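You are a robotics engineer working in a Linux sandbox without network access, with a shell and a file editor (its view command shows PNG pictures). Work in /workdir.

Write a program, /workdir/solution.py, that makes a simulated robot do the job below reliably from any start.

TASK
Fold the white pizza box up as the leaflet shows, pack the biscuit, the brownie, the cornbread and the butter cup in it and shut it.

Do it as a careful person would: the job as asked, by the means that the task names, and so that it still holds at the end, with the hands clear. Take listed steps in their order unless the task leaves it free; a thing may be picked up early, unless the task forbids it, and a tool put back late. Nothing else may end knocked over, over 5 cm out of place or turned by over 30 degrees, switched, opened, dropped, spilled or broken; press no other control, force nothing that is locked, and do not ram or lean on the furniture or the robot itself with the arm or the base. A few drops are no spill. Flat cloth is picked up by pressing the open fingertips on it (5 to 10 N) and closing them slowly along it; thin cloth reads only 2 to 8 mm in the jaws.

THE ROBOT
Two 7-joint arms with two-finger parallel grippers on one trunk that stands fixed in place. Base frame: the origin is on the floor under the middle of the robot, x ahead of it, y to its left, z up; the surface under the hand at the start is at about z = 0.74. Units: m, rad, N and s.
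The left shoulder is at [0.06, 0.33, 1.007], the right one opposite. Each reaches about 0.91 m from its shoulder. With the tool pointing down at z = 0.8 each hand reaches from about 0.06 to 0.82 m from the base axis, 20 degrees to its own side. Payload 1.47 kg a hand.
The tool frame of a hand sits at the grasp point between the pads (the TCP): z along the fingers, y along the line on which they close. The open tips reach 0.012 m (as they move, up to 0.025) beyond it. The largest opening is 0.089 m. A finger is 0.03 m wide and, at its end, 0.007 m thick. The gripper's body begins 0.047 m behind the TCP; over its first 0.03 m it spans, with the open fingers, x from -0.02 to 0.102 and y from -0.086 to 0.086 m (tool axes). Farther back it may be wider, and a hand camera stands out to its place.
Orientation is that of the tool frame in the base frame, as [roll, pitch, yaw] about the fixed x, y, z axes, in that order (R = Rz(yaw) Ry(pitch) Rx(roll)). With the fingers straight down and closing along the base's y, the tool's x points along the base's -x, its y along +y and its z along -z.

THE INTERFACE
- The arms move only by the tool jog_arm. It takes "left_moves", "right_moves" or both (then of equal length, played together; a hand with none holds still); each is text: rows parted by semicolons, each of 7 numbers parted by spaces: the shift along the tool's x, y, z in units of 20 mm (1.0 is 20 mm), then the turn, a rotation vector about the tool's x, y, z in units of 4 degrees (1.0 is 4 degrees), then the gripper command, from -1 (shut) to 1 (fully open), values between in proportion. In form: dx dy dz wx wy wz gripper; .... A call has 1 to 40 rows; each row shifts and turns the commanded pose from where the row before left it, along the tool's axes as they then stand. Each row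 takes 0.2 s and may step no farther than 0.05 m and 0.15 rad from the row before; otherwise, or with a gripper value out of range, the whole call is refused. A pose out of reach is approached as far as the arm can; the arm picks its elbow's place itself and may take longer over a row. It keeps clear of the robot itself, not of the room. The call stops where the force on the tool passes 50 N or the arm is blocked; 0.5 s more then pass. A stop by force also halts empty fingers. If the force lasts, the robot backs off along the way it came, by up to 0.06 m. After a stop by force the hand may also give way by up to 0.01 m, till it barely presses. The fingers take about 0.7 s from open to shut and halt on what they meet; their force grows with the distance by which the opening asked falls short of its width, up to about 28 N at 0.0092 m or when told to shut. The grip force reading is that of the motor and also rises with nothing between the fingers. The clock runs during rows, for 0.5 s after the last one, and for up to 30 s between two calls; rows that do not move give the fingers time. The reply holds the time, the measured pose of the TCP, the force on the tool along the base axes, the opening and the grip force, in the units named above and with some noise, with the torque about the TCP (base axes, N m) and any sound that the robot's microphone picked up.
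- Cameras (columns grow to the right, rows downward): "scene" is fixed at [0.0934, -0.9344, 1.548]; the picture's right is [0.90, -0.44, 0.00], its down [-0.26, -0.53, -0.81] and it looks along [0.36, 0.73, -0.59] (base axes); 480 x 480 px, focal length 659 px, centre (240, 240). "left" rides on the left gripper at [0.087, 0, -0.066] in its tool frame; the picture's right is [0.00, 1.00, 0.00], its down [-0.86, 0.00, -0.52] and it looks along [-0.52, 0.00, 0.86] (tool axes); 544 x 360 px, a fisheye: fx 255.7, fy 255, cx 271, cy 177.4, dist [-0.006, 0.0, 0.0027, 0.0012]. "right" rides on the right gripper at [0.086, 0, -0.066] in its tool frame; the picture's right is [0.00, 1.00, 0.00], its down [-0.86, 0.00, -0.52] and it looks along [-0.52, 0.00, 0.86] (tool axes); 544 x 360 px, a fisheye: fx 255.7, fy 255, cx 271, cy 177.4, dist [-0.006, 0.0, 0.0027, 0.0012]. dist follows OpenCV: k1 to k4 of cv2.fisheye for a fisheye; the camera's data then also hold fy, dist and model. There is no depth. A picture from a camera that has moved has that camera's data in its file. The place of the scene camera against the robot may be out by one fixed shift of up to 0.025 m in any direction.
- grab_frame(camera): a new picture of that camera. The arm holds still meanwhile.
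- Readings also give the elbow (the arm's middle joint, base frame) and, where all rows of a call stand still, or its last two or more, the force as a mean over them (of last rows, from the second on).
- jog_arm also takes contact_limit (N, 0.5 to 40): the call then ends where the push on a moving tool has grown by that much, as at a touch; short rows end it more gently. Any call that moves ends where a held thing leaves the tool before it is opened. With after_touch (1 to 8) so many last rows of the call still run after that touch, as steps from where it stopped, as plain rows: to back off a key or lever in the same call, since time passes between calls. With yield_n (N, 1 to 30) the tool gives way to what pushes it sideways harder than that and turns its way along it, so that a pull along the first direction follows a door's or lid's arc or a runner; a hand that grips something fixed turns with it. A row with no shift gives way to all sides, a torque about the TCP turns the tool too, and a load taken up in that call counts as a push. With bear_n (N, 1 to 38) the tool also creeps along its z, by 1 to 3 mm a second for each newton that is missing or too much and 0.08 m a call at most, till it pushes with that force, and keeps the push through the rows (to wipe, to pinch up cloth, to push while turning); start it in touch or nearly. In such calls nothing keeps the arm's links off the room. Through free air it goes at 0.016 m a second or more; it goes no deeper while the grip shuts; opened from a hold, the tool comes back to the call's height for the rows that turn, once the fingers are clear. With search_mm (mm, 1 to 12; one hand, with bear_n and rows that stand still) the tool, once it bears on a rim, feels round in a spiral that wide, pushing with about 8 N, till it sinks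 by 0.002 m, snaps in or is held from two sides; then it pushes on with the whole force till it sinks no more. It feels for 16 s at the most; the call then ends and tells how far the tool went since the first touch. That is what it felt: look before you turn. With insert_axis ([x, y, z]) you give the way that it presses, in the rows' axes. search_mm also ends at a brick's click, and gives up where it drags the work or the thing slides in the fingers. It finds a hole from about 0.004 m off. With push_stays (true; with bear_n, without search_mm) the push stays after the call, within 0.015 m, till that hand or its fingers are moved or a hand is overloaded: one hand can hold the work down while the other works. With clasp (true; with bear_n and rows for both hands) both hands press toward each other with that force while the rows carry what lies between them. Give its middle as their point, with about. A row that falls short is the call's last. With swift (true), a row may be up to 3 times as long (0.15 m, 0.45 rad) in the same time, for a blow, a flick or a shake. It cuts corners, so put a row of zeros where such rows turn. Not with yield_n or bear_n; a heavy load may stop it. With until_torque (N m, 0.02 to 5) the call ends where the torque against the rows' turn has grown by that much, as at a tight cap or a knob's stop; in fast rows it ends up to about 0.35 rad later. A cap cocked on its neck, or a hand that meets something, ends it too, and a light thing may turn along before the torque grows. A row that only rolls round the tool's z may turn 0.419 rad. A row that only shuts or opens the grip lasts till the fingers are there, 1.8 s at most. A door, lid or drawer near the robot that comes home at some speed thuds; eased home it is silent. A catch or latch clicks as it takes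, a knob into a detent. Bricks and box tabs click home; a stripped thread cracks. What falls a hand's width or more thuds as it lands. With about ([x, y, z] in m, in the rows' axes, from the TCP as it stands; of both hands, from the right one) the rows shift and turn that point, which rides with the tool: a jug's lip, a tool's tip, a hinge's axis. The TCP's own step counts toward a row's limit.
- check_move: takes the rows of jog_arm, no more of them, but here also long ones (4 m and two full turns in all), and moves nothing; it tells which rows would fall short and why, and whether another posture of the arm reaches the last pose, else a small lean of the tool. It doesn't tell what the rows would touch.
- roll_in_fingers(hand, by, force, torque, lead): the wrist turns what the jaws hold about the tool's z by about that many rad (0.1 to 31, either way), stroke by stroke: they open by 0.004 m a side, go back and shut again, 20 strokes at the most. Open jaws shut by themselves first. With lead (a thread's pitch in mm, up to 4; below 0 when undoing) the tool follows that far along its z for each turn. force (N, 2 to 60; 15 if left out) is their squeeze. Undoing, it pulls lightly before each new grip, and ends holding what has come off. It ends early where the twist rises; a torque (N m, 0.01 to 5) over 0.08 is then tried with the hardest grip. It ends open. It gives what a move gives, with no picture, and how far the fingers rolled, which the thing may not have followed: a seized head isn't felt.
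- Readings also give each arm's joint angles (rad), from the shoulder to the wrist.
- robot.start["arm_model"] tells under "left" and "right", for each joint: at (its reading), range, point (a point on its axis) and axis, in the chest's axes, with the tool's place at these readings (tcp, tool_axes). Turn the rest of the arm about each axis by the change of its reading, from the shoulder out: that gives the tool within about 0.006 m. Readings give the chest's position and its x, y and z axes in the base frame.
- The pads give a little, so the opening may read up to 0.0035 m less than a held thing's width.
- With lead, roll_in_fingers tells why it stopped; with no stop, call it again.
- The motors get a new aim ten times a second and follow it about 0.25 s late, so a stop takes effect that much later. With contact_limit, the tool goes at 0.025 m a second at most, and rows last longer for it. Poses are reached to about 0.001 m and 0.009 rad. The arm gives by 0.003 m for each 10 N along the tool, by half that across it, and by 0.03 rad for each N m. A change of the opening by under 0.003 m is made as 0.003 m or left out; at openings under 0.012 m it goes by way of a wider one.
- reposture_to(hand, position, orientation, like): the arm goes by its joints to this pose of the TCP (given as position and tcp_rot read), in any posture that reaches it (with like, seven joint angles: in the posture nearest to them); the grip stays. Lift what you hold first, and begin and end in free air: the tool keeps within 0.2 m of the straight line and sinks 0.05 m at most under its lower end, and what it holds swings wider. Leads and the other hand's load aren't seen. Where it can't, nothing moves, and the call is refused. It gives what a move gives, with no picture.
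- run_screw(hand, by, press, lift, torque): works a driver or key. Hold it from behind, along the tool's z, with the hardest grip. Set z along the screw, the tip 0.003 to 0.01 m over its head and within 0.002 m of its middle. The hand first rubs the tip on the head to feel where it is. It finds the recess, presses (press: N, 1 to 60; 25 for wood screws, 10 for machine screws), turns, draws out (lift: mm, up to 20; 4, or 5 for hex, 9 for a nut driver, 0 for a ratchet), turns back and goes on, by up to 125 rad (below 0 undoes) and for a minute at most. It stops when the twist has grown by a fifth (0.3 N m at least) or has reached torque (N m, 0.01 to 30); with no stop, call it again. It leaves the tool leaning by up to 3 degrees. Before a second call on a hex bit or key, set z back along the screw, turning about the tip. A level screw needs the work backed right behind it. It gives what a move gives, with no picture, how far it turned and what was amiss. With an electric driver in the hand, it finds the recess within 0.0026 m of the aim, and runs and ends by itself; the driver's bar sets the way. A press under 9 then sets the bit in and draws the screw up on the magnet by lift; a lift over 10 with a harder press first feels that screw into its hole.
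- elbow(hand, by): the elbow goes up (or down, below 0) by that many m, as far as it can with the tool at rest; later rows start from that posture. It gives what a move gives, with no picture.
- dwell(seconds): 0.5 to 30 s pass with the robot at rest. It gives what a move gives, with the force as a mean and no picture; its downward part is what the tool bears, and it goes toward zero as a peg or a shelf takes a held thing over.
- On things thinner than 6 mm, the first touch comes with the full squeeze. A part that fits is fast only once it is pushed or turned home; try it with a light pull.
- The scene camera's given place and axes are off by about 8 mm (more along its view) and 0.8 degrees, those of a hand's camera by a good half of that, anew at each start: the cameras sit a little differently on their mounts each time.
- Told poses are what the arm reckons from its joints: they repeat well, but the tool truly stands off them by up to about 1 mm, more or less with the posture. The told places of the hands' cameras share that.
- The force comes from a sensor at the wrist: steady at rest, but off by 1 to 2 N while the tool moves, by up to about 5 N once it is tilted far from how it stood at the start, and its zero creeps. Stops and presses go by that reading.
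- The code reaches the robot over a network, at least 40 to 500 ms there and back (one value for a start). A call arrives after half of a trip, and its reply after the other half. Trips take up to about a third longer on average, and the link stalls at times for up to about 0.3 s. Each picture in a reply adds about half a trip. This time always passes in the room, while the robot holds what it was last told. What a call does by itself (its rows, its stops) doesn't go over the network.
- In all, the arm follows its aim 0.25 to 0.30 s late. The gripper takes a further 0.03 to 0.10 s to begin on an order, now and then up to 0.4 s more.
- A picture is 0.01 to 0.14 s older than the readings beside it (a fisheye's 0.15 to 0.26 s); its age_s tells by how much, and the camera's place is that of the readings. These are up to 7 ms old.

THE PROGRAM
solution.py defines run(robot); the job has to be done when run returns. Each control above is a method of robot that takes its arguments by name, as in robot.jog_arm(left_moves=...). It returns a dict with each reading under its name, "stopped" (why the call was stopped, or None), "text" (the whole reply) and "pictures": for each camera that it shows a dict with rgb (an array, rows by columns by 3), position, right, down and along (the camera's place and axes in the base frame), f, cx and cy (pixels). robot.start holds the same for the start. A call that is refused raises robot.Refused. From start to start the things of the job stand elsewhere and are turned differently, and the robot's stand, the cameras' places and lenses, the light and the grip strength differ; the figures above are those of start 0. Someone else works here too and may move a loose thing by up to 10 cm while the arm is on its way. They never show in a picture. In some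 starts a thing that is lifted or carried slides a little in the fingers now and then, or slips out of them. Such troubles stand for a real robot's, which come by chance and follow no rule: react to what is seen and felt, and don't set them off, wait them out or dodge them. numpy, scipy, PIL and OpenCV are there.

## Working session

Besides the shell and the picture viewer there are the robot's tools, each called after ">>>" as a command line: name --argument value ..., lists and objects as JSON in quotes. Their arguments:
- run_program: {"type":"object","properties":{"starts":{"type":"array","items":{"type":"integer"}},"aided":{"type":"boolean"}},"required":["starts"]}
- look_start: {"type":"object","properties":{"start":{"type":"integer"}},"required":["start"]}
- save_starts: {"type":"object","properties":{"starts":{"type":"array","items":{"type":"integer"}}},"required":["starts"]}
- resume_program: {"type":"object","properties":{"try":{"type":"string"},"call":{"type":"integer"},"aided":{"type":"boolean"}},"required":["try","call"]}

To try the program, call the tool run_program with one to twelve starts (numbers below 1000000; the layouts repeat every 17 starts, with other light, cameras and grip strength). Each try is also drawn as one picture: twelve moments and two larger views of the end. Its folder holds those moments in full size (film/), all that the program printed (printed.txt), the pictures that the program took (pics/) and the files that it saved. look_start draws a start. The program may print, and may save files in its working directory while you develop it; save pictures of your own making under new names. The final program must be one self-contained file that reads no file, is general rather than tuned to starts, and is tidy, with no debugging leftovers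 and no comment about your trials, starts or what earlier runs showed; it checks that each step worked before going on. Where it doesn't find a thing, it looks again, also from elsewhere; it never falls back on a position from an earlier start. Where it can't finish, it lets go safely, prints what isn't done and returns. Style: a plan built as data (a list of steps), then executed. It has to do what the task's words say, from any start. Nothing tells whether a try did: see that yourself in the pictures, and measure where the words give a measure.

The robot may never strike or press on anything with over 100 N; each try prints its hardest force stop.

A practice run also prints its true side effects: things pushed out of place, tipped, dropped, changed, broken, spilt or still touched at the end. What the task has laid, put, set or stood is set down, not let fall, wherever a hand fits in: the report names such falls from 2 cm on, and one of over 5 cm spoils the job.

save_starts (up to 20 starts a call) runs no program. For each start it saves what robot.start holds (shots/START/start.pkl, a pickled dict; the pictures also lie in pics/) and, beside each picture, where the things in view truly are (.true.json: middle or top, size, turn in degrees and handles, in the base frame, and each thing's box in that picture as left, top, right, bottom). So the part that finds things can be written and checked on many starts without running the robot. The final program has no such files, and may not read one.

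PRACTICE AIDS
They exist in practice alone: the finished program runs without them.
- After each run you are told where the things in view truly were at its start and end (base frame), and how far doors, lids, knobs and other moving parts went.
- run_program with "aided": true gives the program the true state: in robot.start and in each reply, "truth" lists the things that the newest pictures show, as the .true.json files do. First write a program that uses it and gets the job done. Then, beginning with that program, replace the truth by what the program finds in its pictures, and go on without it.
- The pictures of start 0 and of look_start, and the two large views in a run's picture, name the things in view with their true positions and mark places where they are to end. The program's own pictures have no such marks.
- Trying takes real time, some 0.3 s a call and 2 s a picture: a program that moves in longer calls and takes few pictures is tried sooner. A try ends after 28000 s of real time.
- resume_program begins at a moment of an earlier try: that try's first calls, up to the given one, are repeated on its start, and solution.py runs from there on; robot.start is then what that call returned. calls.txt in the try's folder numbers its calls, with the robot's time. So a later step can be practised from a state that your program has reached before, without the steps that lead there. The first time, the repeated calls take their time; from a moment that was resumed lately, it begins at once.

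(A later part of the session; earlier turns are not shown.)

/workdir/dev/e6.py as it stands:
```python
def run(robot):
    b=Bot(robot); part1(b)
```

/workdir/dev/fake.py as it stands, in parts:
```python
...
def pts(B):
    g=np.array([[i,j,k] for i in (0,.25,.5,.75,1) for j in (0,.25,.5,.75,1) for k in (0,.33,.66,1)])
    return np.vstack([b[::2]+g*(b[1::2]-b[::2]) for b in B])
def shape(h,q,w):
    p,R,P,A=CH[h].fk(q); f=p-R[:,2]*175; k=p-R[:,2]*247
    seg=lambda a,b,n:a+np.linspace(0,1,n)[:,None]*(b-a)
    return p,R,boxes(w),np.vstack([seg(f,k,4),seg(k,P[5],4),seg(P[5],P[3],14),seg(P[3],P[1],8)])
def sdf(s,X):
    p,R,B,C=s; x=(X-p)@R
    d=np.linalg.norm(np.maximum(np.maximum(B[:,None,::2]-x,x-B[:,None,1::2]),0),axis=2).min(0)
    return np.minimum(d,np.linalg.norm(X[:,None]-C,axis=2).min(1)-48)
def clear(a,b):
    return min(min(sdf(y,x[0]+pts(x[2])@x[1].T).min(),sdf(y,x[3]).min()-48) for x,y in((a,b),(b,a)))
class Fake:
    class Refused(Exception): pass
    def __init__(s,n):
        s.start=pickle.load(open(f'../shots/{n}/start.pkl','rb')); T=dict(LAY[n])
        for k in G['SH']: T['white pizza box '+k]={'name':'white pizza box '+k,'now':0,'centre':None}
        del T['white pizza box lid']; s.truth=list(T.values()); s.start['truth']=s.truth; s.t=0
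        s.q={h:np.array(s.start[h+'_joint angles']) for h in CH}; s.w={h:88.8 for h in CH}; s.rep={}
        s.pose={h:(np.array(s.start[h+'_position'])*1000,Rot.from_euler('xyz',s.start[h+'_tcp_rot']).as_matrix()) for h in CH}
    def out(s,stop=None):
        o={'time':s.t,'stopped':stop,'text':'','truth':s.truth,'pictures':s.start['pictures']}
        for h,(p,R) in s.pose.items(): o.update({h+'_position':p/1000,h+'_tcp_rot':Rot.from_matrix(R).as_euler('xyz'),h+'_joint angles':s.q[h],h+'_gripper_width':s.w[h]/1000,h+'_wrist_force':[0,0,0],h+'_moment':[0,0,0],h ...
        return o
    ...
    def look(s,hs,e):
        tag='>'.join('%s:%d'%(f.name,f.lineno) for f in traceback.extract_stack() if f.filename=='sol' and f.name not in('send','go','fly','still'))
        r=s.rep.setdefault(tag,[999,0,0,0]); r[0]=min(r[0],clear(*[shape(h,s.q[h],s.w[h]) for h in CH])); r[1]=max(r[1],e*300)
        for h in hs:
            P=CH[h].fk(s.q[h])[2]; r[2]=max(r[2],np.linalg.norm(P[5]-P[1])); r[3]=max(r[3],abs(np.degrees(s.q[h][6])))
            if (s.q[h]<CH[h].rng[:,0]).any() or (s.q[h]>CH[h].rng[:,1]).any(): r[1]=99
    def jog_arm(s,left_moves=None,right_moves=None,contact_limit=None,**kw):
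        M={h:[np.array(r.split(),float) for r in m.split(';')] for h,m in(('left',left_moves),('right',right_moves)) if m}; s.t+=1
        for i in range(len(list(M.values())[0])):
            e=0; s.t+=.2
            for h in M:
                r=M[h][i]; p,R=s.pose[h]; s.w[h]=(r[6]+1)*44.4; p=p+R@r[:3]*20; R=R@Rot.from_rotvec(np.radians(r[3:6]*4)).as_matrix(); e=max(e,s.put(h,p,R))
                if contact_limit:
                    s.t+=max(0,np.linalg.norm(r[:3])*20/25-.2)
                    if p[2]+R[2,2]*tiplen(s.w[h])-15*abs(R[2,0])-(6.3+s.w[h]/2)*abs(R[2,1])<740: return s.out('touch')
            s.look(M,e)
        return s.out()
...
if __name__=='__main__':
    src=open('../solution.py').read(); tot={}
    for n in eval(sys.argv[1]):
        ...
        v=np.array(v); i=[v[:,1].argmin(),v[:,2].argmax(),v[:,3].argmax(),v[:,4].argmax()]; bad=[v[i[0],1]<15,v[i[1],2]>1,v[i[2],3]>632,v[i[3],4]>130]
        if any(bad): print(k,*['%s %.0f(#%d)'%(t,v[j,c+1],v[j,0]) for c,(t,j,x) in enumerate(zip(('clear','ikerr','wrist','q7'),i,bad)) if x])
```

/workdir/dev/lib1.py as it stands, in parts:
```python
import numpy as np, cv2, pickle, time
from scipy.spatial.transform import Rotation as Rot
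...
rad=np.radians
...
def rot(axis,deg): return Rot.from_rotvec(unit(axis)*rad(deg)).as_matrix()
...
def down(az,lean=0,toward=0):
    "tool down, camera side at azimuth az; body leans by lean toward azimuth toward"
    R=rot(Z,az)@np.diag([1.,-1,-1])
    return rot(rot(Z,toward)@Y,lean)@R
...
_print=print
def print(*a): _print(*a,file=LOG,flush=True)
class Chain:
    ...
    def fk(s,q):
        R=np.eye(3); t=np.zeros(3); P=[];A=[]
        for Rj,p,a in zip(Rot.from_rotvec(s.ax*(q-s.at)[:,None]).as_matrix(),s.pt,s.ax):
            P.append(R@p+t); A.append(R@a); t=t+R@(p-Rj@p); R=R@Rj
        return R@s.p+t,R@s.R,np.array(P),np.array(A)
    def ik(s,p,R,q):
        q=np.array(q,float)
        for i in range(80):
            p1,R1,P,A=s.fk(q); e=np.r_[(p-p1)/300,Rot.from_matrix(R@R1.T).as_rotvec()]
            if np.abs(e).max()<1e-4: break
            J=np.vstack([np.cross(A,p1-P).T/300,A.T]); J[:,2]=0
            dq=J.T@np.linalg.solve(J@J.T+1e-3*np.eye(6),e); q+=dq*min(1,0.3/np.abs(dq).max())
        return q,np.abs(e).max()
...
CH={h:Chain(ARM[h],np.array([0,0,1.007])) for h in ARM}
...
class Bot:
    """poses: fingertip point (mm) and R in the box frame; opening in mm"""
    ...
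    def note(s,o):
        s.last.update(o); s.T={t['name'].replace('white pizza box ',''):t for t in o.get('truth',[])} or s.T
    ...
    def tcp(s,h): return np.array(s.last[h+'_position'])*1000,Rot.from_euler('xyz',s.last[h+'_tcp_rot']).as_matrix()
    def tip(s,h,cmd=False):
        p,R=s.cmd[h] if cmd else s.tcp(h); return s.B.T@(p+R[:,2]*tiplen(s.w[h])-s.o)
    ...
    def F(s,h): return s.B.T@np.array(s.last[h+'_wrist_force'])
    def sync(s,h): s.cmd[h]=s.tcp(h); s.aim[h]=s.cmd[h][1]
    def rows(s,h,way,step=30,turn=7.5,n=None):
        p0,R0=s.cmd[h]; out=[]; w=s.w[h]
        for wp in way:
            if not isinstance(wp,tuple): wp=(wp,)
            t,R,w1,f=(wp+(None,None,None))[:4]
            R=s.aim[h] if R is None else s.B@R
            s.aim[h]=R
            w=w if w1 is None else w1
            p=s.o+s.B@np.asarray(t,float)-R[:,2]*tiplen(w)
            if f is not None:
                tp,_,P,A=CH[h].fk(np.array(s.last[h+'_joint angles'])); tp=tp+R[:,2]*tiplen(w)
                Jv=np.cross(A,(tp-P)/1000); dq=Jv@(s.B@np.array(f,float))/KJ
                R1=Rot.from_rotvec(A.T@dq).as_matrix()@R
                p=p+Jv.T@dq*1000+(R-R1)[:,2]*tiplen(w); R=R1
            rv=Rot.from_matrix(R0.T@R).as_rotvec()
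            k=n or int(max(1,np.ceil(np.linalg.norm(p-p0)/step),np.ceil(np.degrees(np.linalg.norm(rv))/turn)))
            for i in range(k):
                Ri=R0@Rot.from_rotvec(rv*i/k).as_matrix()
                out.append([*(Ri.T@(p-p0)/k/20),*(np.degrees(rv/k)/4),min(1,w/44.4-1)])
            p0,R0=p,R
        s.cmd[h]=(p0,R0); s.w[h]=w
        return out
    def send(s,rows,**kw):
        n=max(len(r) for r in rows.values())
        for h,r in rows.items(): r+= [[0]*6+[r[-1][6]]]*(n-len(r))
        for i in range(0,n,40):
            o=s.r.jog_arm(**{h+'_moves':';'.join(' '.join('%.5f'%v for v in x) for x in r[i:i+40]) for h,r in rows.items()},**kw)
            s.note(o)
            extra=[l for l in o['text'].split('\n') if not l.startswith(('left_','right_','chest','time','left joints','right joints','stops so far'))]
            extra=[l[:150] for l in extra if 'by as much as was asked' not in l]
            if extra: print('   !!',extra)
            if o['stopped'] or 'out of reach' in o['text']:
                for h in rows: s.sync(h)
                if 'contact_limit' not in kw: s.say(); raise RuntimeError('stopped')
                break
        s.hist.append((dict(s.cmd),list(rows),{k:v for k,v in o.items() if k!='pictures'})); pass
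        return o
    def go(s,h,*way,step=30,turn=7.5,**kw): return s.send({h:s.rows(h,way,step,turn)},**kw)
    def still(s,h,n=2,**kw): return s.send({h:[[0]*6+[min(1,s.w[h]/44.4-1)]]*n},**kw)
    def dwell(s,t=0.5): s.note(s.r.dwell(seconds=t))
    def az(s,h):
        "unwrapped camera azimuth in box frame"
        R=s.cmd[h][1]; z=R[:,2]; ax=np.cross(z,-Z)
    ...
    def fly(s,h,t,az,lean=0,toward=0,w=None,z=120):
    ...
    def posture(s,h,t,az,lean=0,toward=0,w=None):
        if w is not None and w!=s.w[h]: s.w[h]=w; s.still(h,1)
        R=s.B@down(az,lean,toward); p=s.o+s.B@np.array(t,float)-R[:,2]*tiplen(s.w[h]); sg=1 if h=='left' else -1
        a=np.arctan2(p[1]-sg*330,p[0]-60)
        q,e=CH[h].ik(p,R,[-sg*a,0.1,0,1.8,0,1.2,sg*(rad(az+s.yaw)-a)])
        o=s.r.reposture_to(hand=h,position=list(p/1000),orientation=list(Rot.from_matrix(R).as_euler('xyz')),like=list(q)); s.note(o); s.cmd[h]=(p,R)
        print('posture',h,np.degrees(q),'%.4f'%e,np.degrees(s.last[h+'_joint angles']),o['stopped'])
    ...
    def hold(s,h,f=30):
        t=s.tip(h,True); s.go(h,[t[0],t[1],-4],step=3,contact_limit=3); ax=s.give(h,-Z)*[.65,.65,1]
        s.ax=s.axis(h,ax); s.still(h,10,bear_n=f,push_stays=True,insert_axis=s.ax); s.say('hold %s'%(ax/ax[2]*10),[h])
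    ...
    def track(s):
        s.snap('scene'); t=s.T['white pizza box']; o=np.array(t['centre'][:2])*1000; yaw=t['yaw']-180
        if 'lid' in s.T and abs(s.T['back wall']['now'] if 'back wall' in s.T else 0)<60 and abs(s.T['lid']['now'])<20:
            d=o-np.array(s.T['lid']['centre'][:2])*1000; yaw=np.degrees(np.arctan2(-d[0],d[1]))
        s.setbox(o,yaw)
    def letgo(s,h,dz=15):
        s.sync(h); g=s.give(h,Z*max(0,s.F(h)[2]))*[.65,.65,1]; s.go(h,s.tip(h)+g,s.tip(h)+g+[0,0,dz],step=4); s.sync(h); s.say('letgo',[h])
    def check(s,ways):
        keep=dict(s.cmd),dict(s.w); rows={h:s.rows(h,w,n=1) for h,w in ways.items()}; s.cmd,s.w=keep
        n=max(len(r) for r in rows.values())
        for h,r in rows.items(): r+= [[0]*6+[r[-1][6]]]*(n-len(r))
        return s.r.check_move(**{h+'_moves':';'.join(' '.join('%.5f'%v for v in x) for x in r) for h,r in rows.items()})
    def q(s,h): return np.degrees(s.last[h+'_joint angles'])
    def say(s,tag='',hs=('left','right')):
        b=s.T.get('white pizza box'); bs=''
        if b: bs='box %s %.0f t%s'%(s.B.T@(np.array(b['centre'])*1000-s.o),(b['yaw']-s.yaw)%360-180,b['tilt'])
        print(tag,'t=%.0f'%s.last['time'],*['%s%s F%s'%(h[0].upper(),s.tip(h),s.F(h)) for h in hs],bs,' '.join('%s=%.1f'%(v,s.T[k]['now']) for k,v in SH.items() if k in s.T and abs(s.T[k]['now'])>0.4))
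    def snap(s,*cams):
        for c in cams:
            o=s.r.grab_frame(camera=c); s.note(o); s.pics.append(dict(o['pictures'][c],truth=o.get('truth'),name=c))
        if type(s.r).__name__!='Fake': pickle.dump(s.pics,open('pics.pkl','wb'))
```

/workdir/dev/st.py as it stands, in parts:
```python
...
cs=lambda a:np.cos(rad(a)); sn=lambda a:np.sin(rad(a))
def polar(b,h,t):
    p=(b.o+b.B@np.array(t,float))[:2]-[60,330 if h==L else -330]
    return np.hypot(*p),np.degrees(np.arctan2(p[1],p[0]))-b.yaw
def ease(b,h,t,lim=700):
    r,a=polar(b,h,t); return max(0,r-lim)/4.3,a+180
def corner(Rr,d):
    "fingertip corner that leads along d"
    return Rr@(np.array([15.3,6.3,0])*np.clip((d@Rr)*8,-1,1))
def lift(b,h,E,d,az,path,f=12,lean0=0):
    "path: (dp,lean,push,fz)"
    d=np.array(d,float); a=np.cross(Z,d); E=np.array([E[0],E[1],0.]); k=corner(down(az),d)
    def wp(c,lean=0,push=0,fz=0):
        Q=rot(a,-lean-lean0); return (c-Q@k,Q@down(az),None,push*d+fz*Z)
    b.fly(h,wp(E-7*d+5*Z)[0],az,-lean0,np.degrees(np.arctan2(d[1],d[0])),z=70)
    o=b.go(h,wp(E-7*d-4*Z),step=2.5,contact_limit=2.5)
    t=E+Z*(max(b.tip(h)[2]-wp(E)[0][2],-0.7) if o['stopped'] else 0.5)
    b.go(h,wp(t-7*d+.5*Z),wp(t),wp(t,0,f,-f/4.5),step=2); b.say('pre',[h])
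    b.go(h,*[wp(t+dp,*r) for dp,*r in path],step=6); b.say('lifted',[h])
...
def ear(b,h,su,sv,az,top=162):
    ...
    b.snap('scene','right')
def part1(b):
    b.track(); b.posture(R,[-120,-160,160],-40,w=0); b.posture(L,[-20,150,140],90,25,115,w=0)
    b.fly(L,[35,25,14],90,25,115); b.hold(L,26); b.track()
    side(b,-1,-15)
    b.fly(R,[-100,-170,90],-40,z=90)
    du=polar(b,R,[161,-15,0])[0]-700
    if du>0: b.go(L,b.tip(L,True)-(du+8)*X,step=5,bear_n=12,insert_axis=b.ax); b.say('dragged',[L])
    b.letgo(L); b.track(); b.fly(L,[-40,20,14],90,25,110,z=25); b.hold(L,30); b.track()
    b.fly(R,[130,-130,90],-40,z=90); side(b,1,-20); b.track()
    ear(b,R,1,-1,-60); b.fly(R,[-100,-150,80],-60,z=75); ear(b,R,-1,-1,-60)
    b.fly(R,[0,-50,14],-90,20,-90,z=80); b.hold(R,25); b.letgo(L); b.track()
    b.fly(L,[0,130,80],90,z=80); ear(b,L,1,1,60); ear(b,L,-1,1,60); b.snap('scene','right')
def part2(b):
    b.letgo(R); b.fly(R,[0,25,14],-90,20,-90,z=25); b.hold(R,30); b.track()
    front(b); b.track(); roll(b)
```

```bash
cd /workdir && cat $(ls -d runs/*|tail -1)/log.txt
```

```text
posture right [ 25.  -15.    0.  140.    0.   55.1  67.7] 0.0000 [ 21.6 -15.2   3.2 140.1   1.3  55.   66.8] None
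posture left [ 17.3  -0.    0.  133.9  34.9  34.7  77.6] 0.0000 [ 23.2   0.1  -6.1 133.6  34.7  35.   77.5] None
hold [ 4.4 -1.8 10. ] t=23 L[34.6 24.6  8.4] F[ 1.2 -2.6 28.1] box [0. 0. 1.] -0 t0 
pre t=33 R[-153.2   -9.8    0.6] F[-8.6  0.3 -0.5] box [0. 0. 1.] 0 t0 rs=0.6
lifted t=36 R[-134.5   -8.7   32.2] F[ 0.1  0.  -0.1] box [3.  0.2 1. ] 1 t0 
peak t=46 R[-76.5  -9.9  28.3] F[-0.2 -0.2 -0.3] box [3.  0.2 1. ] 1 t0 
back t=48 L[35.7 25.8  8.4] F[ 2.8 -2.3 27.6] R[-128.    -9.8   39.3] F[ 0.4 -0.3  0.2] box [3.  0.2 1. ] 1 t0 
letgo t=54 L[33.9 25.2 19.9] F[-0.2 -0.6 -0.9] box [2.  0.1 2. ] 1 t0 
hold [ 4.9 -2.4 10. ] t=61 L[-40.6  20.    8.4] F[ 2.2 -3.1 32.5] box [0. 0. 1.] -0 t0 
pre t=74 R[153.1 -24.8   0.2] F[ 9.8 -1.5  5.5] box [0. 0. 1.] -0 t0 
lifted t=77 R[135.6 -22.7  30.1] F[-0.1 -0.2 -0.3] box [-2.  -0.1  1. ] -0 t0 ls=3.8
peak t=87 R[ 74.5 -24.9  25.7] F[ 0.2  0.  -0.4] box [-2.  -0.1  1. ] -0 t0 ls=3.8
back t=89 L[-41.9  20.4   8.6] F[-0.2 -1.8 34. ] R[127.6 -24.1  39. ] F[ 0.1 -0.1 -0.2] box [-2.  -0.1  1. ] -0 t0 ls=3.8
ear t=98 R[ 64.6 -60.2  10.4] F[ 0.5 -0.2 -0.3] box [0. 0. 1.] 0 t0 ls=3.8
ear t=103 R[  65.3 -125.2   75.4] F[-0.2 -0.3 -0.5] box [0. 0. 1.] 0 t0 ls=3.8
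ear t=113 R[-63.9 -60.9  10.5] F[ 0.1  0.2 -0.2] box [0. 0. 1.] 0 t0 ls=3.8
ear t=118 R[ -67.  -126.1   75. ] F[ 0.3 -0.2 -0.7] box [0. 0. 1.] 0 t0 ls=3.8
hold [ 4.9  2.3 10. ] t=127 R[ -0.2 -49.3   7.9] F[ 0.8  1.4 27. ] box [0. 0. 1.] 0 t0 ls=3.8
letgo t=129 L[-40.9  21.7  18. ] F[ 0.  -0.5 -1. ] box [0. 0. 1.] 0 t0 ls=3.8
ear t=142 L[65.8 60.7  9.7] F[-0.2 -0.1 -0.2] box [0. 0. 1.] 0 t0 ls=3.8
ear t=147 L[ 66.7 125.3  75.5] F[ 0.   0.  -0.3] box [0. 0. 1.] 0 t0 ls=3.8
ear t=155 L[-62.6  60.9  10.3] F[ 0.   0.  -0.2] box [0. 0. 1.] 0 t0 ls=3.8
ear t=160 L[-64.5 125.6  75.5] F[-0.1  0.1 -0.2] box [0. 0. 1.] 0 t0 ls=3.8
```

```bash
cd /workdir && python3 - <<'E'
s=open('dev/st.py').read()
i=s.index('def lift'); j=s.index('def ear')
new='''def walk(b,h,H,d,r,az,P=9,lean=0,w=40,top=45,fz=lambda a:np.interp(a,[0,8,15,45],[-1.5,1.5,2.5,1.5]),dbg=False):
    "H hinge point under the hand's middle, d push direction, r hinge to edge"
    d=np.array(d,float); e=np.cross(Z,d); H=np.array([H[0],H[1],0.]); R0=down(az); s=w/2+3
    A,B=15*d+s*e,15*d-s*e
    edge=lambda a:H-d*r*cs(a)+Z*r*sn(a)
    def wp(k,p,yaw,roll=0,ln=0,push=0,up=0):
        Q=rot(e,-ln)@rot(Z,yaw)@rot(d,roll); return (p+e*(k@e)-Q@k,Q@R0,w,push*d+up*Z)
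    b.fly(h,wp(A,edge(0)-7*d+5*Z,-5)[0],az-5,w=w,z=70)
    o=b.go(h,wp(A,edge(0)-7*d-4*Z,-5),step=2.5,contact_limit=2.5)
    z=Z*(max(b.tip(h)[2],-0.7) if o['stopped'] else 0.5)
    up=6.; a1=np.degrees(up/r); ro=np.degrees(up/2/s)
    ph=[[wp(A,edge(0)+z-7*d+.5*Z,-5),wp(A,edge(0)+z,-5),wp(A,edge(0)+z,-5,0,0,P,fz(0))],
        [wp(A,edge(a1*k)+z,-5,ro*k*.9,0,P,fz(a1*k)) for k in (.33,.66,1)],
        [wp(A,edge(a1)+z,0,ro*.9,0,P,fz(a1)),wp(B,edge(a1)+z-Z*up*.9,5,ro*.9,0,P,fz(a1))]]
    def at(a):
        k=np.clip((a-a1)/a1,0,1); ln=min(lean,1.2*(a-a1)*r/47)
        return wp(B+Z*up*.9,edge(a)+z,np.interp(a/a1,[2,3],[5,0]),ro*.9*(1-k),ln,P*np.interp(a,[a1,15,25,45],[1,1.25,1.25,.8]),fz(a))
    S=np.linspace(a1,top,13)[1:]
    ph+=[[at(a) for a in S[i:i+2]] for i in range(0,12,2)]
    if not dbg: ph=[sum(ph,[])]
    for p in ph: b.go(h,*p,step=3.5,turn=2.5); b.say('walk',[h])
def side_at(sg,V,a,az,lean=0,f=0):
    "sg -1 near, +1 far"
    d=-sg*X; e=-d*cs(a)+Z*sn(a); n=-d*sn(a)-Z*cs(a)
    Q=rot(np.cross(Z,d),-lean)
    c=np.array([91*sg,V,1.4])+1.4*n+(e*47.5-5*Q@Z if a<90-lean else e*np.interp(a,[90,120],[42,40]))
    return (c-Q@corner(down(az),d),Q@down(az),np.interp(a,[45,90],[40,0]) if f else 0,-n*f)
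def side(b,sg,V,az=0,dbg=False):
    d=-sg*X; lean=np.clip((700-polar(b,R,[154*sg,V,0])[0])/5,0,15)
    walk(b,R,[91*sg,V],d,48,az,lean=lean,dbg=dbg)
    if abs(b.F(R)[0])<2: raise RuntimeError('slipped')
    b.go(R,*[side_at(sg,V,a,az,np.clip(120-a,0,lean),3) for a in np.linspace(55,140,10)]); b.dwell(6); b.say('peak',[R])
    b.go(R,*[side_at(sg,V,a,az) for a in (120,100,80,65)]); b.say('back')
def lhold(b,t,f=28,z=100):
    ln,tw=ease(b,L,t,670); tw=min(tw,135); b.fly(L,t,tw-90,np.clip(ln,30,42),tw,z=z); b.hold(L,f)
'''
s=s[:i]+new+s[j:]
i=s.index('def part1'); j=s.index('def part2')
s=s[:i]+'''def part0(b,dbg=False):
    b.track(); b.posture(R,[-120,-160,160],0,w=0); b.posture(L,[-20,150,140],45,30,135,w=0)
    lhold(b,[45,20,12]); b.track()
    side(b,-1,-30,dbg=dbg)
    b.fly(R,[-100,-170,90],0,z=90)
    b.letgo(L); b.track(); lhold(b,[0,20,12],z=25); b.track()
    b.fly(R,[130,-130,90],0,z=90); side(b,1,-20,dbg=dbg); b.track()
def part1(b):
    ear(b,R,1,-1,-60); b.fly(R,[-100,-150,80],-60,z=75); ear(b,R,-1,-1,-60)
    b.fly(R,[0,-50,14],-30,30,-120,z=80); b.hold(R,25); b.letgo(L); b.track()
    b.fly(L,[0,130,80],60,z=80); ear(b,L,1,1,60); ear(b,L,-1,1,60); b.snap('scene','right')
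'''+s[j:]
open('dev/st.py','w').write(s)
open('dev/e6.py','w').write("def run(robot):\n    b=Bot(robot); part0(b,True); part1(b)\n")
f=open('dev/fake.py').read()
f=f.replace("h+'_wrist_force':[0,0,0]","h+'_wrist_force':[5,5,0]").replace("src=open('../solution.py').read()","src=open('../solution.py').read().replace(\"raise RuntimeError('slipped')\",'pass')")
open('dev/fake.py','w').write(f)
E
cat dev/lib1.py dev/st.py dev/e6.py > solution.py; python3 dev/fake.py "[0]"
```

```text
time 177
run:240>part0:226>posture:119 q7 170(#0)
run:240>part0:228>side:192>walk:170 clear 4(#0)
run:240>part0:228>side:192>walk:183 clear 12(#0)
run:240>part0:228>side:194 clear 0(#0)
run:240>part0:228>side:195 clear 2(#0)
run:240>part0:229 clear 0(#0)
run:240>part0:231>side:194 clear 15(#0)
run:240>part1:233>ear:205 clear 5(#0)
run:240>part1:233>ear:206 clear 13(#0)
```

```bash
cd /workdir && python3 - <<'E'
f=open('dev/fake.py').read()
i=f.index('def clear'); j=f.index('class Fake')
f=f[:i]+'''NM=['fing','link','body','cam','mount','bbox']
def part(s,x):
    p,R,B,C=s; y=(x-p)@R; d=np.r_[np.linalg.norm(np.maximum(np.maximum(B[:,::2]-y,y-B[:,1::2]),0),axis=1),np.linalg.norm(x-C,axis=1)-48]; i=d.argmin()
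    return NM[i] if i<6 else 'arm%d'%(i-6)
def clear(a,b):
    best=(999,None)
    for x,y in((a,b),(b,a)):
        X=np.vstack([x[0]+pts(x[2])@x[1].T,x[3]]); d=sdf(y,X); d[-len(x[3]):]-=48; i=d.argmin()
        if d[i]<best[0]: best=(d[i],X[i])
    return best[0],'L.%s/R.%s'%(part(a,best[1]),part(b,best[1]))
'''+f[j:]
f=f.replace("r[0]=min(r[0],clear(*[shape(h,s.q[h],s.w[h]) for h in CH]));","c=clear(*[shape(h,s.q[h],s.w[h]) for h in CH])\n        if c[0]<r[0]: r[0]=c[0]; WHO[tag,s.n]=c[1]\n       ")
f=f.replace("s.truth=list(T.values());","s.n=n; s.truth=list(T.values());").replace("class Fake:","WHO={}\nclass Fake:")
f=f.replace("if any(bad): print(k,","if any(bad): print(k,WHO[k,int(v[i[0],0])] if bad[0] else '',")
f=f.replace("        for h in hs:\n","        for h in hs*(s.t>4):\n").replace("s.look(M,e)","s.look(list(M),e)")
open('dev/fake.py','w').write(f)
E
python3 dev/fake.py "[0]"
```

```text
0 ne 227, in part0
  File "sol", line 197, in lhold
  File "sol", line 116, in fly
  File "sol", line 96, in go
  File "sol", line 85, in send
  File "/workdir/dev/fake.py", line 63, in jog_arm
    s.look(list(M),e)
    ~~~~~~^^^^^^^^^^^
  File "/workdir/dev/fake.py", line 51, in look
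    for h in hs*(s.t>4):
             ~~^^~~~~~~
TypeError: can't multiply sequence by non-int of type 'numpy.bool'

time 16
run:240>part0:226>posture:119  q7 170(#0)
```

```bash
cd /workdir && sed -i 's/for h in hs\*(s.t>4):/for h in hs*int("posture" not in tag):/' dev/fake.py && python3 dev/fake.py "[0]"
```

```text
time 177
run:240>part0:228>side:192>walk:170 L.arm7/R.body clear 4(#0)
run:240>part0:228>side:192>walk:183 L.arm7/R.arm1 clear 12(#0)
run:240>part0:228>side:194 L.bbox/R.body clear 0(#0)
run:240>part0:228>side:195 L.arm7/R.body clear 2(#0)
run:240>part0:229 L.arm7/R.body clear 0(#0)
run:240>part0:231>side:194 L.body/R.body clear 15(#0)
run:240>part1:233>ear:205 L.bbox/R.bbox clear 5(#0)
run:240>part1:233>ear:206 L.body/R.body clear 13(#0)
```

```bash
cd /workdir/tmp && cat > t1.py <<'E'
import pickle
exec(open('../dev/lib1.py').read())
LAY=pickle.load(open('../dev/layouts.pkl','rb'))
for n in (0,3,12,11,1,4,2):
  t=LAY[n]['white pizza box']; o=np.array([*t['centre'][:2],.74])*1000; yaw=(t['yaw']-180+180)%360-180; B=rot(Z,yaw)
  for az,ln,tw in((45,30,135),(20,30,110),(0,30,90),(20,40,110),(45,40,135)):
    R=B@down(az,ln,tw); p=o+B@np.array([45,20,8.])-R[:,2]*24.5; a=np.arctan2(p[1]-330,p[0]-60)
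    q,e=CH['left'].ik(p,R,[-a,0.1,0,1.8,0,1.2,(rad(az+yaw)-a)]); P=CH['left'].fk(q)[2]
    _print(n,az,ln,tw,np.degrees(q),'%.0f'%(e*300),'wrist',B.T@(P[5]-o),'%.0f'%np.linalg.norm(P[5]-P[1]),'elbow',B.T@(P[3]-o))
E
python3 t1.py
```

```text
0 45 30 135 [ 36.8  32.6   0.  115.7  68.4   6.   11.9] 0 wrist [-113.2   72.9  235.1] 449 elbow [-317.7  209.7  485.7]
0 20 30 110 [ 29.6  33.3   0.  111.7  59.7  23.5  -6.9] 0 wrist [-69.7 114.2 247.5] 465 elbow [-302.5  230.6  483.3]
0 0 30 90 [ 25.1  36.7   0.  104.   49.   37.9 -17.2] 0 wrist [-27.7 136.2 254.2] 494 elbow [-284.1  240.3  470.4]
0 20 40 110 [ 27.2  33.4   0.  112.8  83.4  27.6 -30.8] 0 wrist [-65.8 133.5 240.9] 461 elbow [-298.3  237.9  482.6]
0 45 40 135 [ 35.2  33.    0.  112.2 118.9   9.4 -39.1] 0 wrist [-94.1  75.6 246.7] 463 elbow [-313.1  213.5  484.1]
3 45 30 135 [ 40.1  26.3   0.  123.5 101.1  -1.   -9.3] 0 wrist [-96.4  55.3 249.2] 417 elbow [-259.4  230.4  506.3]
3 20 30 110 [ 31.8  24.3   0.  126.1  77.9  15.4 -15.1] 0 wrist [-64.5 106.2 252.9] 405 elbow [-248.8  254.5  512.5]
3 0 30 90 [ 25.9  26.    0.  122.2  61.8  28.5 -21.8] 0 wrist [-25.6 131.1 257.1] 422 elbow [-232.5  264.8  507.5]
3 20 40 110 [ 28.4  24.3   0.  126.9 104.6  22.1 -43.5] 0 wrist [-52.8 127.3 249.5] 402 elbow [-242.6  262.3  512.4]
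3 45 40 135 [ 26.3  29.7   0.  142.3 -14.2 -32.2  93. ] 0 wrist [-116.7  187.2  167.1] 330 elbow [-220.5  255.3  495.6]
12 45 30 135 [ 51.1  32.4   0.  117.2  68.    1.   20.4] 0 wrist [-117.6   81.7  229.8] 443 elbow [-292.7  245.8  486.2]
12 20 30 110 [ 43.8  32.    0.  114.3  64.2  18.2  -3.5] 0 wrist [-71.4 117.7 245.3] 455 elbow [-277.5  266.5  487.6]
12 0 30 90 [ 38.7  34.5   0.  108.3  53.4  32.4 -14.2] 0 wrist [-28.7 139.5 252.3] 478 elbow [-259.6  276.6  478.6]
12 20 40 110 [ 41.8  32.1   0.  115.   92.8  22.4 -32.3] 0 wrist [-64.4 132.6 242. ] 452 elbow [-273.3  272.3  487.4]
12 45 40 135 [ 48.4  33.5   0.  109.8 137.6   4.4 -51.2] 0 wrist [-80.   77.5 253.9] 472 elbow [-283.1  250.4  482.4]
11 45 30 135 [35.4 46.   0.  90.3 46.  30.3  5.7] 0 wrist [-109.1   67.   239.2] 541 elbow [-401.9   58.8  433. ]
11 20 30 110 [ 31.2  53.4   0.   74.6  38.6  51.  -10.4] 0 wrist [-67.7 110.7 249.8] 584 elbow [-383.7   78.7  399.6]
11 0 30 90 [ 29.6  64.9   0.   52.2  31.8  70.2 -20.4] 0 wrist [-26.3 132.7 256.2] 628 elbow [-363.6   89.   343.6]
11 20 40 110 [ 28.3  54.6   0.   75.3  51.2  54.  -21.5] 0 wrist [-73.8 139.6 233.8] 583 elbow [-382.8   92.5  394.1]
11 45 40 135 [ 33.9  45.6   0.   92.9  68.8  30.9 -16.1] 0 wrist [-118.6   80.2  229.4] 532 elbow [-403.2   65.   434.6]
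1 45 30 135 [ 47.   49.3   0.   88.9 -30.7  14.7 133. ] 0 wrist [-48.5 186.6 215.1] 545 elbow [-191.5  434.7  418.5]
1 20 30 110 [47.8 49.   0.  90.4 22.9 11.9 59.5] 0 wrist [-57.1 187.6 210.2] 540 elbow [-194.7  433.6  419.7]
1 0 30 90 [45.1 50.6  0.  84.  39.7 24.5 24.6] 0 wrist [-24.2 183.  227.2] 560 elbow [-182.   436.2  412.4]
1 20 40 110 [51.7 49.9  0.  89.4 75.4  3.5 10.6] 0 wrist [-88.6 168.3 206.9] 544 elbow [-209.3  423.6  415.8]
1 45 40 135 [ 44.5  49.5   0.   89.2 -75.7   8.2 175.2] 0 wrist [-28.3 200.3 211.7] 544 elbow [-181.3  440.2  417.6]
4 45 30 135 [40.2 66.   0.  59.  -1.4 25.  92.3] 0 wrist [-95.4 164.6 205. ] 617 elbow [-320.3  399.1  338.2]
4 20 30 110 [37.6 69.1  0.  51.4 23.2 34.3 47.3] 0 wrist [-66.5 175.2 215.1] 629 elbow [-308.6  405.9  322.4]
4 0 30 90 [34.3 80.8  0.  27.9 27.9 54.  27.3] 4 wrist [-27.1 189.1 225.4] 648 elbow [-293.4  415.1  262.1]
4 20 40 110 [38.5 64.9  0.  62.7 47.7 22.  24.4] 0 wrist [-88.  182.8 195.7] 610 elbow [-315.2  406.1  343.6]
4 45 40 135 [39.8 63.1  0.  71.6 -5.4  5.4 96. ] 0 wrist [-113.7  189.8  167.3] 592 elbow [-321.6  403.4  353. ]
2 45 30 135 [40.2 87.2  0.  18.3 16.4 48.  55.5] 21 wrist [-144.4  131.4  211.9] 648 elbow [-477.6  241.1  228.7]
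2 20 30 110 [37.  89.3  0.  12.1 25.3 61.4 27.3] 40 wrist [-135.2  166.9  226. ] 646 elbow [-474.4  257.5  217.9]
2 0 30 90 [35.3 90.4  0.   8.4 28.  71.9  8.4] 65 wrist [-132.3  185.4  236.6] 644 elbow [-473.3  266.   212.4]
2 20 40 110 [35.4 88.8  0.  16.9 37.7 55.3 17.9] 31 wrist [-130.8  183.9  202.4] 648 elbow [-472.   265.2  220.5]
2 45 40 135 [40.  87.9  0.  22.  29.1 36.9 44.8] 1 wrist [-146.4  134.2  181.4] 649 elbow [-477.8  242.1  225.3]
```

```bash
cd /workdir && python3 - <<'E'
s=open('dev/st.py').read()
i=s.index('def lhold'); j=s.index('def ear')
s=s[:i]+'''def lhold(b,t,f=28,z=100):
    b.fly(L,t,10,30,90,z=z); b.hold(L,f)
'''+s[j:]
s=s.replace("b.posture(L,[-20,150,140],45,30,135,w=0)","b.posture(L,[20,150,140],10,30,90,w=0)")
open('dev/st.py','w').write(s)
E
cat dev/lib1.py dev/st.py dev/e6.py > solution.py; python3 dev/fake.py "[0]"
```

```text
time 177
run:240>part0:231>side:194 L.body/R.body clear 2(#0)
run:240>part0:231>side:195 L.body/R.body clear 13(#0)
```

```bash
cd /workdir && sed -i 's/lhold(b,\[0,20,12\],z=25)/lhold(b,[-30,20,12],z=25)/' dev/st.py && cat dev/lib1.py dev/st.py dev/e6.py > solution.py; python3 dev/fake.py "[0]"
```

```text
time 178
run:240>part1:233>ear:205 L.link/R.body clear 11(#0)
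```

>>> run_program --starts '[0]' --aided true

```text
start 0: the program crashed; ended at 99 s after 49 calls; force stops 0; side effects: pie box is still touched; pie box left side is still touched; picture: runs/025_start0/film.png
truly, at the start (base frame, m): white pizza box middle [0.528, -0.017, 0.741], turned 177.0 degrees; biscuit middle [0.417, 0.245, 0.752], turned -11.0 degrees; white pizza box inside top [0.528, -0.019, 0.743], turned 177.0 degrees; brownie middle [0.585, 0.233, 0.751], turned 6.0 degrees; cornbread middle [0.771, 0.185, 0.752], turned 85.0 degrees; butter cup middle [0.681, 0.189, 0.75], turned 15.0 degrees; white pizza box right back ear middle [0.407, -0.132, 0.741], turned to 0.0 degrees (shut 90.0, open 0.0); white pizza box back wall middle [0.522, -0.138, 0.741], turned to -0.0 degrees (shut 90.0, open 0.0); white pizza box right side middle [0.413, -0.012, 0.741], turned to 0.0 degrees (shut 90.0, open 0.0); white pizza box right lid wing middle [0.411, -0.252, 0.741], turned to 0.0 degrees (shut 90.0, open 0.0); white pizza box lid middle [0.517, -0.253, 0.741], turned to 0.0 degrees (shut 90.0, open 0.0); white pizza box left back ear middle [0.638, -0.143, 0.741], turned to 0.0 degrees (shut 90.0, open 0.0); white pizza box left side middle [0.644, -0.023, 0.741], turned to 0.0 degrees (shut 90.0, open 0.0); white pizza box right front ear middle [0.419, 0.11, 0.741], turned to -0.0 degrees (shut 90.0, open 0.0); white pizza box left lid wing middle [0.622, -0.262, 0.741], turned to 0.0 degrees (shut 90.0, open 0.0); white pizza box front wall middle [0.534, 0.103, 0.741], turned to -0.0 degrees (shut 90.0, open 0.0)
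truly, at the end (base frame, m): white pizza box middle [0.527, -0.018, 0.741], turned 178.0 degrees; biscuit middle [0.417, 0.245, 0.752], turned -11.0 degrees; white pizza box inside top [0.527, -0.02, 0.743], turned 178.0 degrees; brownie middle [0.585, 0.233, 0.751], turned 6.0 degrees; cornbread middle [0.771, 0.185, 0.752], turned 85.0 degrees; butter cup middle [0.681, 0.189, 0.75], turned 15.0 degrees; white pizza box left side middle [0.622, -0.022, 0.765], turned to 80.8 degrees (shut 90.0, open 0.0); white pizza box right side middle [0.431, -0.015, 0.765], turned to 78.9 degrees (shut 90.0, open 0.0); white pizza box front wall middle [0.531, 0.102, 0.742], turned to 0.0 degrees (shut 90.0, open 0.0); white pizza box right front ear middle [0.434, 0.107, 0.765], turned to -1.3 degrees (shut 90.0, open 0.0); white pizza box left back ear middle [0.619, -0.142, 0.765], turned to -1.4 degrees (shut 90.0, open 0.0); white pizza box wall top middle [0.532, 0.13, 0.742], turned to -0.0 degrees (shut 90.0, open 0.0); white pizza box inner wall middle [0.533, 0.157, 0.742], turned to -0.0 degrees (shut 90.0, open 0.0); white pizza box left front ear middle [0.627, 0.101, 0.765], turned to -1.4 degrees (shut 90.0, open 0.0); white pizza box back wall middle [0.523, -0.139, 0.741], turned to 0.0 degrees (shut 90.0, open 0.0); white pizza box right back ear middle [0.426, -0.135, 0.765], turned to -1.4 degrees (shut 90.0, open 0.0)
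truly, parts that move: white pizza box right back ear turns from 90 (shut) to 0 (open) degrees: 0 at the start, -1.6 to 0 on the way, -1.4 at the end; white pizza box back wall turns from 90 (shut) to 0 (open) degrees: -0 at the start, -0 to -0 on the way, 0 at the end; white pizza box right side turns from 90 (shut) to 0 (open) degrees: 0 at the start, 0 to 135.1 on the way, 78.9 at the end; white pizza box right lid wing turns from 90 (shut) to 0 (open) degrees: 0 at the start, 0 to 0 on the way, 0 at the end; white pizza box lid turns from 90 (shut) to 0 (open) degrees: 0 at the start, 0 to 0 on the way, -0 at the end; white pizza box left back ear turns from 90 (shut) to 0 (open) degrees: 0 at the start, -1.6 to 0 on the way, -1.4 at the end; white pizza box left side turns from 90 (shut) to 0 (open) degrees: 0 at the start, 0 to 135.1 on the way, 80.8 at the end; white pizza box right front ear turns from 90 (shut) to 0 (open) degrees: -0 at the start, -1.6 to -0 on the way, -1.3 at the end
Traceback (most recent call last):
  File "solution.py", line 240, in run
    b=Bot(robot); part0(b,True); part1(b)
                  ~~~~~^^^^^^^^
  File "solution.py", line 231, in part0
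    b.fly(R,[130,-130,90],0,z=90); side(b,1,-20,dbg=dbg); b.track()
                                   ~~~~^^^^^^^^^^^^^^^^^
  File "solution.py", line 195, in side
    b.go(R,*[side_at(sg,V,a,az) for a in (120,100,80,65)]); b.say('back')
    ~~~~^^^^^^^^^^^^^^^^^^^^^^^^^^^^^^^^^^^^^^^^^^^^^^^^^^
  File "solution.py", line 96, in go
    def go(s,h,*way,step=30,turn=7.5,**kw): return s.send({h:s.rows(h,way,step,turn)},**kw)
                                                   ~~~~~~^^^^^^^^^^^^^^^^^^^^^^^^^^^^^^^^^^
  File "solution.py", line 92, in send
    if 'contact_limit' not in kw: s.say(); raise RuntimeError('stopped')
                                           ^^^^^^^^^^^^^^^^^^^^^^^^^^^^^
RuntimeError: stopped
```

```bash
cd /workdir && cat $(ls -d runs/*|tail -1)/log.txt
```

```text
posture right [ 25.  -15.    0.  140.    0.   55.1  27.7] 0.0000 [ 24.6 -15.2   0.3 140.1   0.2  55.1  27.4] None
posture left [ 10.3  13.4   0.  115.4  38.1  53.5  -6.2] 0.0000 [ 11.3  13.5  -1.2 115.4  38.7  53.7  -6.8] None
hold [ 4. -2. 10.] t=21 L[44.3 20.7  3.9] F[-1.4 -1.  30.6] box [ 1. -1.  1.] -0 t0 
walk t=30 R[-156.7  -28.4    0.7] F[-10.   -0.7   2.1] box [0. 0. 1.] 0 t0 
walk t=31 R[-155.9  -28.6    3.2] F[-8.7 -0.8 -1.1] box [0. 0. 1.] 0 t0 rs=6.1
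walk t=33 R[-153.9  -32.2    3.2] F[-7.4 -1.5 -1.6] box [1.  0.1 1. ] 1 t0 rs=6.1
walk t=35 R[-150.9  -33.3    4. ] F[-9.8 -2.6 -2.7] box [2.  0.1 1. ] 1 t0 rs=12.6
walk t=37 R[-147.7  -32.2    7.4] F[-7.6 -1.7 -3.6] box [2.  0.1 1. ] 1 t0 rs=19.1
walk t=38 R[-145.8  -31.8   12.2] F[-8.4 -2.4 -2.6] box [2.  0.1 1. ] 1 t0 rs=25.6
walk t=39 R[-143.5  -31.9   16.9] F[-7.7 -1.9 -1.7] box [2.  0.1 1. ] 1 t0 rs=31.9
walk t=40 R[-141.2  -31.8   20.8] F[-7.2 -2.  -1.5] box [2.  0.1 1. ] 1 t0 rs=37.3
walk t=41 R[-138.   -31.4   24.7] F[-6.  -1.7 -1.8] box [2.  0.1 1. ] 1 t0 rs=43.6
peak t=51 R[-76.6 -29.4  30.4] F[-2.8  1.6  3.6] box [ 2.  -0.9  1. ] 2 t0 rs=135.1 rfe=-1.6 rbe=-1.6
back t=52 L[44.9 22.6  3.9] F[ 2.9 -2.7 28.1] R[-127.1  -30.2   39.3] F[0.4 0.1 0. ] box [ 2.  -0.9  1. ] 2 t0 rs=79.0 rfe=-1.4 rbe=-1.4
letgo t=58 L[41.  22.9 12.1] F[-0.3 -0.1 -1. ] box [0. 0. 1.] 2 t0 rs=79.0 rfe=-1.4 rbe=-1.4
hold [ 4.5 -2.5 10. ] t=66 L[-29.9  20.    4. ] F[ 2.7 -4.2 28.7] box [0. 0. 1.] 0 t0 rs=79.0 rfe=-1.4 rbe=-1.4
walk t=78 R[156.3 -20.9   0.3] F[ 7.2 -0.8  3.7] box [0. 0. 1.] 0 t0 rs=78.9 rfe=-1.4
walk t=79 R[155.3 -20.9   3.1] F[ 7.9 -0.8  0.4] box [0. 0. 1.] 0 t0 rs=78.9 ls=5.9 rfe=-1.4
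walk t=81 R[155.7 -17.5   3.2] F[ 7.3 -0.5  0.8] box [0. 0. 1.] 0 t0 rs=78.9 ls=5.3 rfe=-1.4
walk t=82 R[154.5 -17.5   3.4] F[ 9.8  0.5 -2.3] box [-1. -0.  1.] 0 t0 rs=78.9 ls=9.2 rfe=-1.4
walk t=84 R[151.5 -19.    8. ] F[10.2  0.4 -3. ] box [-1. -0.  1.] 0 t0 rs=78.9 ls=14.9 rfe=-1.4
walk t=85 R[149.2 -19.5  13. ] F[10.8 -0.2 -2.4] box [-1. -0.  1.] -1 t0 rs=78.9 ls=21.4 rfe=-1.4
walk t=86 R[146.8 -19.6  18.2] F[ 9.9  0.1 -1.7] box [-1. -0.  1.] -1 t0 rs=78.9 ls=28.6 rfe=-1.4
walk t=87 R[144.2 -19.6  23.2] F[ 8.2 -0.2 -1.3] box [-2. -0.  1.] -1 t0 rs=78.9 ls=35.2 rfe=-1.4 rbe=-1.4
walk t=88 R[140.6 -19.3  27.9] F[ 7.2  0.5 -0.4] box [-2. -0.  1.] -1 t0 rs=78.9 ls=42.4 rfe=-1.4 rbe=-1.4
peak t=98 R[ 77.5 -19.4  29.7] F[ 2.2 -0.6  4.9] box [-2. -0.  1.] -1 t0 rs=78.9 ls=135.1 rfe=-1.3 lfe=-1.6 rbe=-1.4 lbe=-1.6
   !! ['stopped in row 3 (right hand): the held thing left the tool; the commanded pose is now the measured one']
 t=99 L[-32.3  20.1   4.2] F[-0.7 -2.2 30.8] R[113.1 -20.7  42.2] F[ 0.5 -0.7 -0.2] box [-2. -0.  1.] -1 t0 rs=78.9 ls=80.9 rfe=-1.3 lfe=-1.4 rbe=-1.4 lbe=-1.4
```

```bash
cd /workdir && python3 - <<'E'
s=open('dev/lib1.py').read()
s=s.replace("""            for i in range(k):
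                Ri=R0@Rot.from_rotvec(rv*i/k).as_matrix()
                out.append([*(Ri.T@(p-p0)/k/20),*(np.degrees(rv/k)/4),min(1,w/44.4-1)])
            p0,R0=p,R
        s.cmd[h]=(p0,R0); s.w[h]=w
        return out""","""            out+=[(p0+(p-p0)*i/k,R0@Rot.from_rotvec(rv*i/k).as_matrix(),w) for i in range(1,k+1)]
            p0,R0=p,R
        return out
    def text(s,h,rows):
        out=[]
        for p,R,w in rows:
            p0,R0=s.cmd[h]; out.append([*(R0.T@(p-p0)/20),*(np.degrees(Rot.from_matrix(R0.T@R).as_rotvec())/4),min(1,w/44.4-1)]); s.cmd[h]=(p,R); s.w[h]=w
        return ';'.join(' '.join('%.5f'%v for v in x) for x in out)""")
i=s.index('    def send'); j=s.index('    def go(')
s=s[:i]+'''    def send(s,rows,**kw):
        n=max(len(r) for r in rows.values()); i=0
        for h,r in rows.items(): r+= [r[-1]]*(n-len(r))
        while i<n:
            o=s.r.jog_arm(**{h+'_moves':s.text(h,r[i:i+40]) for h,r in rows.items()},**kw)
            s.note(o)
            extra=[l for l in o['text'].split('\\n') if not l.startswith(('left_','right_','chest','time','left joints','right joints','stops so far'))]
            extra=[l[:150] for l in extra if 'by as much as was asked' not in l]
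            if extra: print('   !!',extra)
            if o['stopped'] and 'left the tool' in o['text']:
                for h in rows: s.cmd[h]=s.tcp(h)
                i+=int(re.search(r'in row (\\d+)',o['text'])[1])-1; continue
            if o['stopped'] or 'out of reach' in o['text']:
                for h in rows: s.sync(h)
                if 'contact_limit' not in kw: s.say(); raise RuntimeError('stopped')
                break
            i+=40
        return o
'''+s[j:]
s=s.replace("s.send({h:[[0]*6+[min(1,s.w[h]/44.4-1)]]*n},**kw)","s.send({h:[(*s.cmd[h],s.w[h])]*n},**kw)").replace("import numpy as np, cv2, pickle, time","import numpy as np, cv2, pickle, time, re, traceback")
i=s.index('    def check'); j=s.index('    def q(')
s=s[:i]+s[j:]
s+='''def run(robot):
    b=Bot(robot)
    try: main(b)
    except Exception as e:
        if type(robot).__name__=='Fake': raise
        print('EXC',repr(e),[(f.name,f.lineno) for f in traceback.extract_tb(e.__traceback__)]); b.snap('scene','left','right')
'''
open('dev/lib1.py','w').write(s)
E
tail -8 runs/025_start0/calls.txt | cut -c1-150
cat > dev/e6.py <<'E'
def main(b):
    b.track(); b.go(R,side_at(1,-20,65,0)); part1(b)
E
cat > mk.sh <<'E'
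cd /workdir; cat dev/lib1.py dev/st.py dev/e6.py > solution.py
E
cat > lg.sh <<'E'
cd /workdir; for d in $(ls -d runs/*|tail -${1:-1}); do echo == $d $(grep -c . $d/calls.txt); cat $d/log.txt; done
E
sh mk.sh
```

```text
42 83.7 s jog_arm
43 84.8 s jog_arm
44 85.9 s jog_arm
45 87.0 s jog_arm
46 88.1 s jog_arm
47 90.9 s jog_arm
48 97.5 s dwell
49 98.7 s jog_arm
```

>>> resume_program --try "025_start0" --call 49 --aided true

```text
start 0: the program ran to its end; ended at 177 s after 32 calls; force stops 0; side effects: pie box is still touched; pie box right back ear is still touched; picture: runs/026_start0/film.png
truly, at the start (base frame, m): white pizza box middle [0.528, -0.017, 0.741], turned 177.0 degrees; biscuit middle [0.417, 0.245, 0.752], turned -11.0 degrees; white pizza box inside top [0.528, -0.019, 0.743], turned 177.0 degrees; brownie middle [0.585, 0.233, 0.751], turned 6.0 degrees; cornbread middle [0.771, 0.185, 0.752], turned 85.0 degrees; butter cup middle [0.681, 0.189, 0.75], turned 15.0 degrees; white pizza box right back ear middle [0.407, -0.132, 0.741], turned to 0.0 degrees (shut 90.0, open 0.0); white pizza box back wall middle [0.522, -0.138, 0.741], turned to -0.0 degrees (shut 90.0, open 0.0); white pizza box right side middle [0.413, -0.012, 0.741], turned to 0.0 degrees (shut 90.0, open 0.0); white pizza box right lid wing middle [0.411, -0.252, 0.741], turned to 0.0 degrees (shut 90.0, open 0.0); white pizza box lid middle [0.517, -0.253, 0.741], turned to 0.0 degrees (shut 90.0, open 0.0); white pizza box left back ear middle [0.638, -0.143, 0.741], turned to 0.0 degrees (shut 90.0, open 0.0); white pizza box left side middle [0.644, -0.023, 0.741], turned to 0.0 degrees (shut 90.0, open 0.0); white pizza box right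 front ear middle [0.419, 0.11, 0.741], turned to -0.0 degrees (shut 90.0, open 0.0); white pizza box left lid wing middle [0.622, -0.262, 0.741], turned to 0.0 degrees (shut 90.0, open 0.0); white pizza box front wall middle [0.534, 0.103, 0.741], turned to -0.0 degrees (shut 90.0, open 0.0)
truly, at the end (base frame, m): white pizza box middle [0.527, -0.018, 0.741], turned 178.0 degrees; biscuit middle [0.417, 0.245, 0.752], turned -11.0 degrees; white pizza box inside top [0.527, -0.02, 0.743], turned 178.0 degrees; brownie middle [0.585, 0.233, 0.751], turned 6.0 degrees; cornbread middle [0.771, 0.185, 0.752], turned 85.0 degrees; butter cup middle [0.681, 0.189, 0.75], turned 15.0 degrees; white pizza box back wall middle [0.522, -0.139, 0.741], turned to 0.0 degrees (shut 90.0, open 0.0); white pizza box right back ear middle [0.453, -0.108, 0.771], turned to 91.2 degrees (shut 90.0, open 0.0); white pizza box right front ear middle [0.462, 0.078, 0.771], turned to 89.6 degrees (shut 90.0, open 0.0); white pizza box left back ear middle [0.595, -0.114, 0.772], turned to 89.0 degrees (shut 90.0, open 0.0); white pizza box right side middle [0.43, -0.015, 0.765], turned to 77.3 degrees (shut 90.0, open 0.0); white pizza box front wall middle [0.531, 0.103, 0.742], turned to 0.0 degrees (shut 90.0, open 0.0); white pizza box left side middle [0.625, -0.022, 0.765], turned to 74.4 degrees (shut 90.0, open 0.0); white pizza box wall top middle [0.532, 0.13, 0.742], turned to -0.0 degrees (shut 90.0, open 0.0); white pizza box inner wall middle [0.533, 0.157, 0.742], turned to -0.0 degrees (shut 90.0, open 0.0); white pizza box left front ear middle [0.6, 0.073, 0.772], turned to 88.6 degrees (shut 90.0, open 0.0)
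truly, parts that move: white pizza box right back ear turns from 90 (shut) to 0 (open) degrees: 0 at the start, -1.6 to 159.4 on the way, 91.2 at the end; white pizza box back wall turns from 90 (shut) to 0 (open) degrees: -0 at the start, -0 to -0 on the way, 0 at the end; white pizza box right side turns from 90 (shut) to 0 (open) degrees: 0 at the start, 0 to 135.1 on the way, 77.3 at the end; white pizza box right lid wing turns from 90 (shut) to 0 (open) degrees: 0 at the start, 0 to 0 on the way, 0 at the end; white pizza box lid turns from 90 (shut) to 0 (open) degrees: 0 at the start, 0 to 0 on the way, -0 at the end; white pizza box left back ear turns from 90 (shut) to 0 (open) degrees: 0 at the start, -1.6 to 156.5 on the way, 89 at the end; white pizza box left side turns from 90 (shut) to 0 (open) degrees: 0 at the start, 0 to 135.1 on the way, 74.4 at the end; white pizza box right front ear turns from 90 (shut) to 0 (open) degrees: -0 at the start, -1.6 to 159.3 on the way, 89.6 at the end
```

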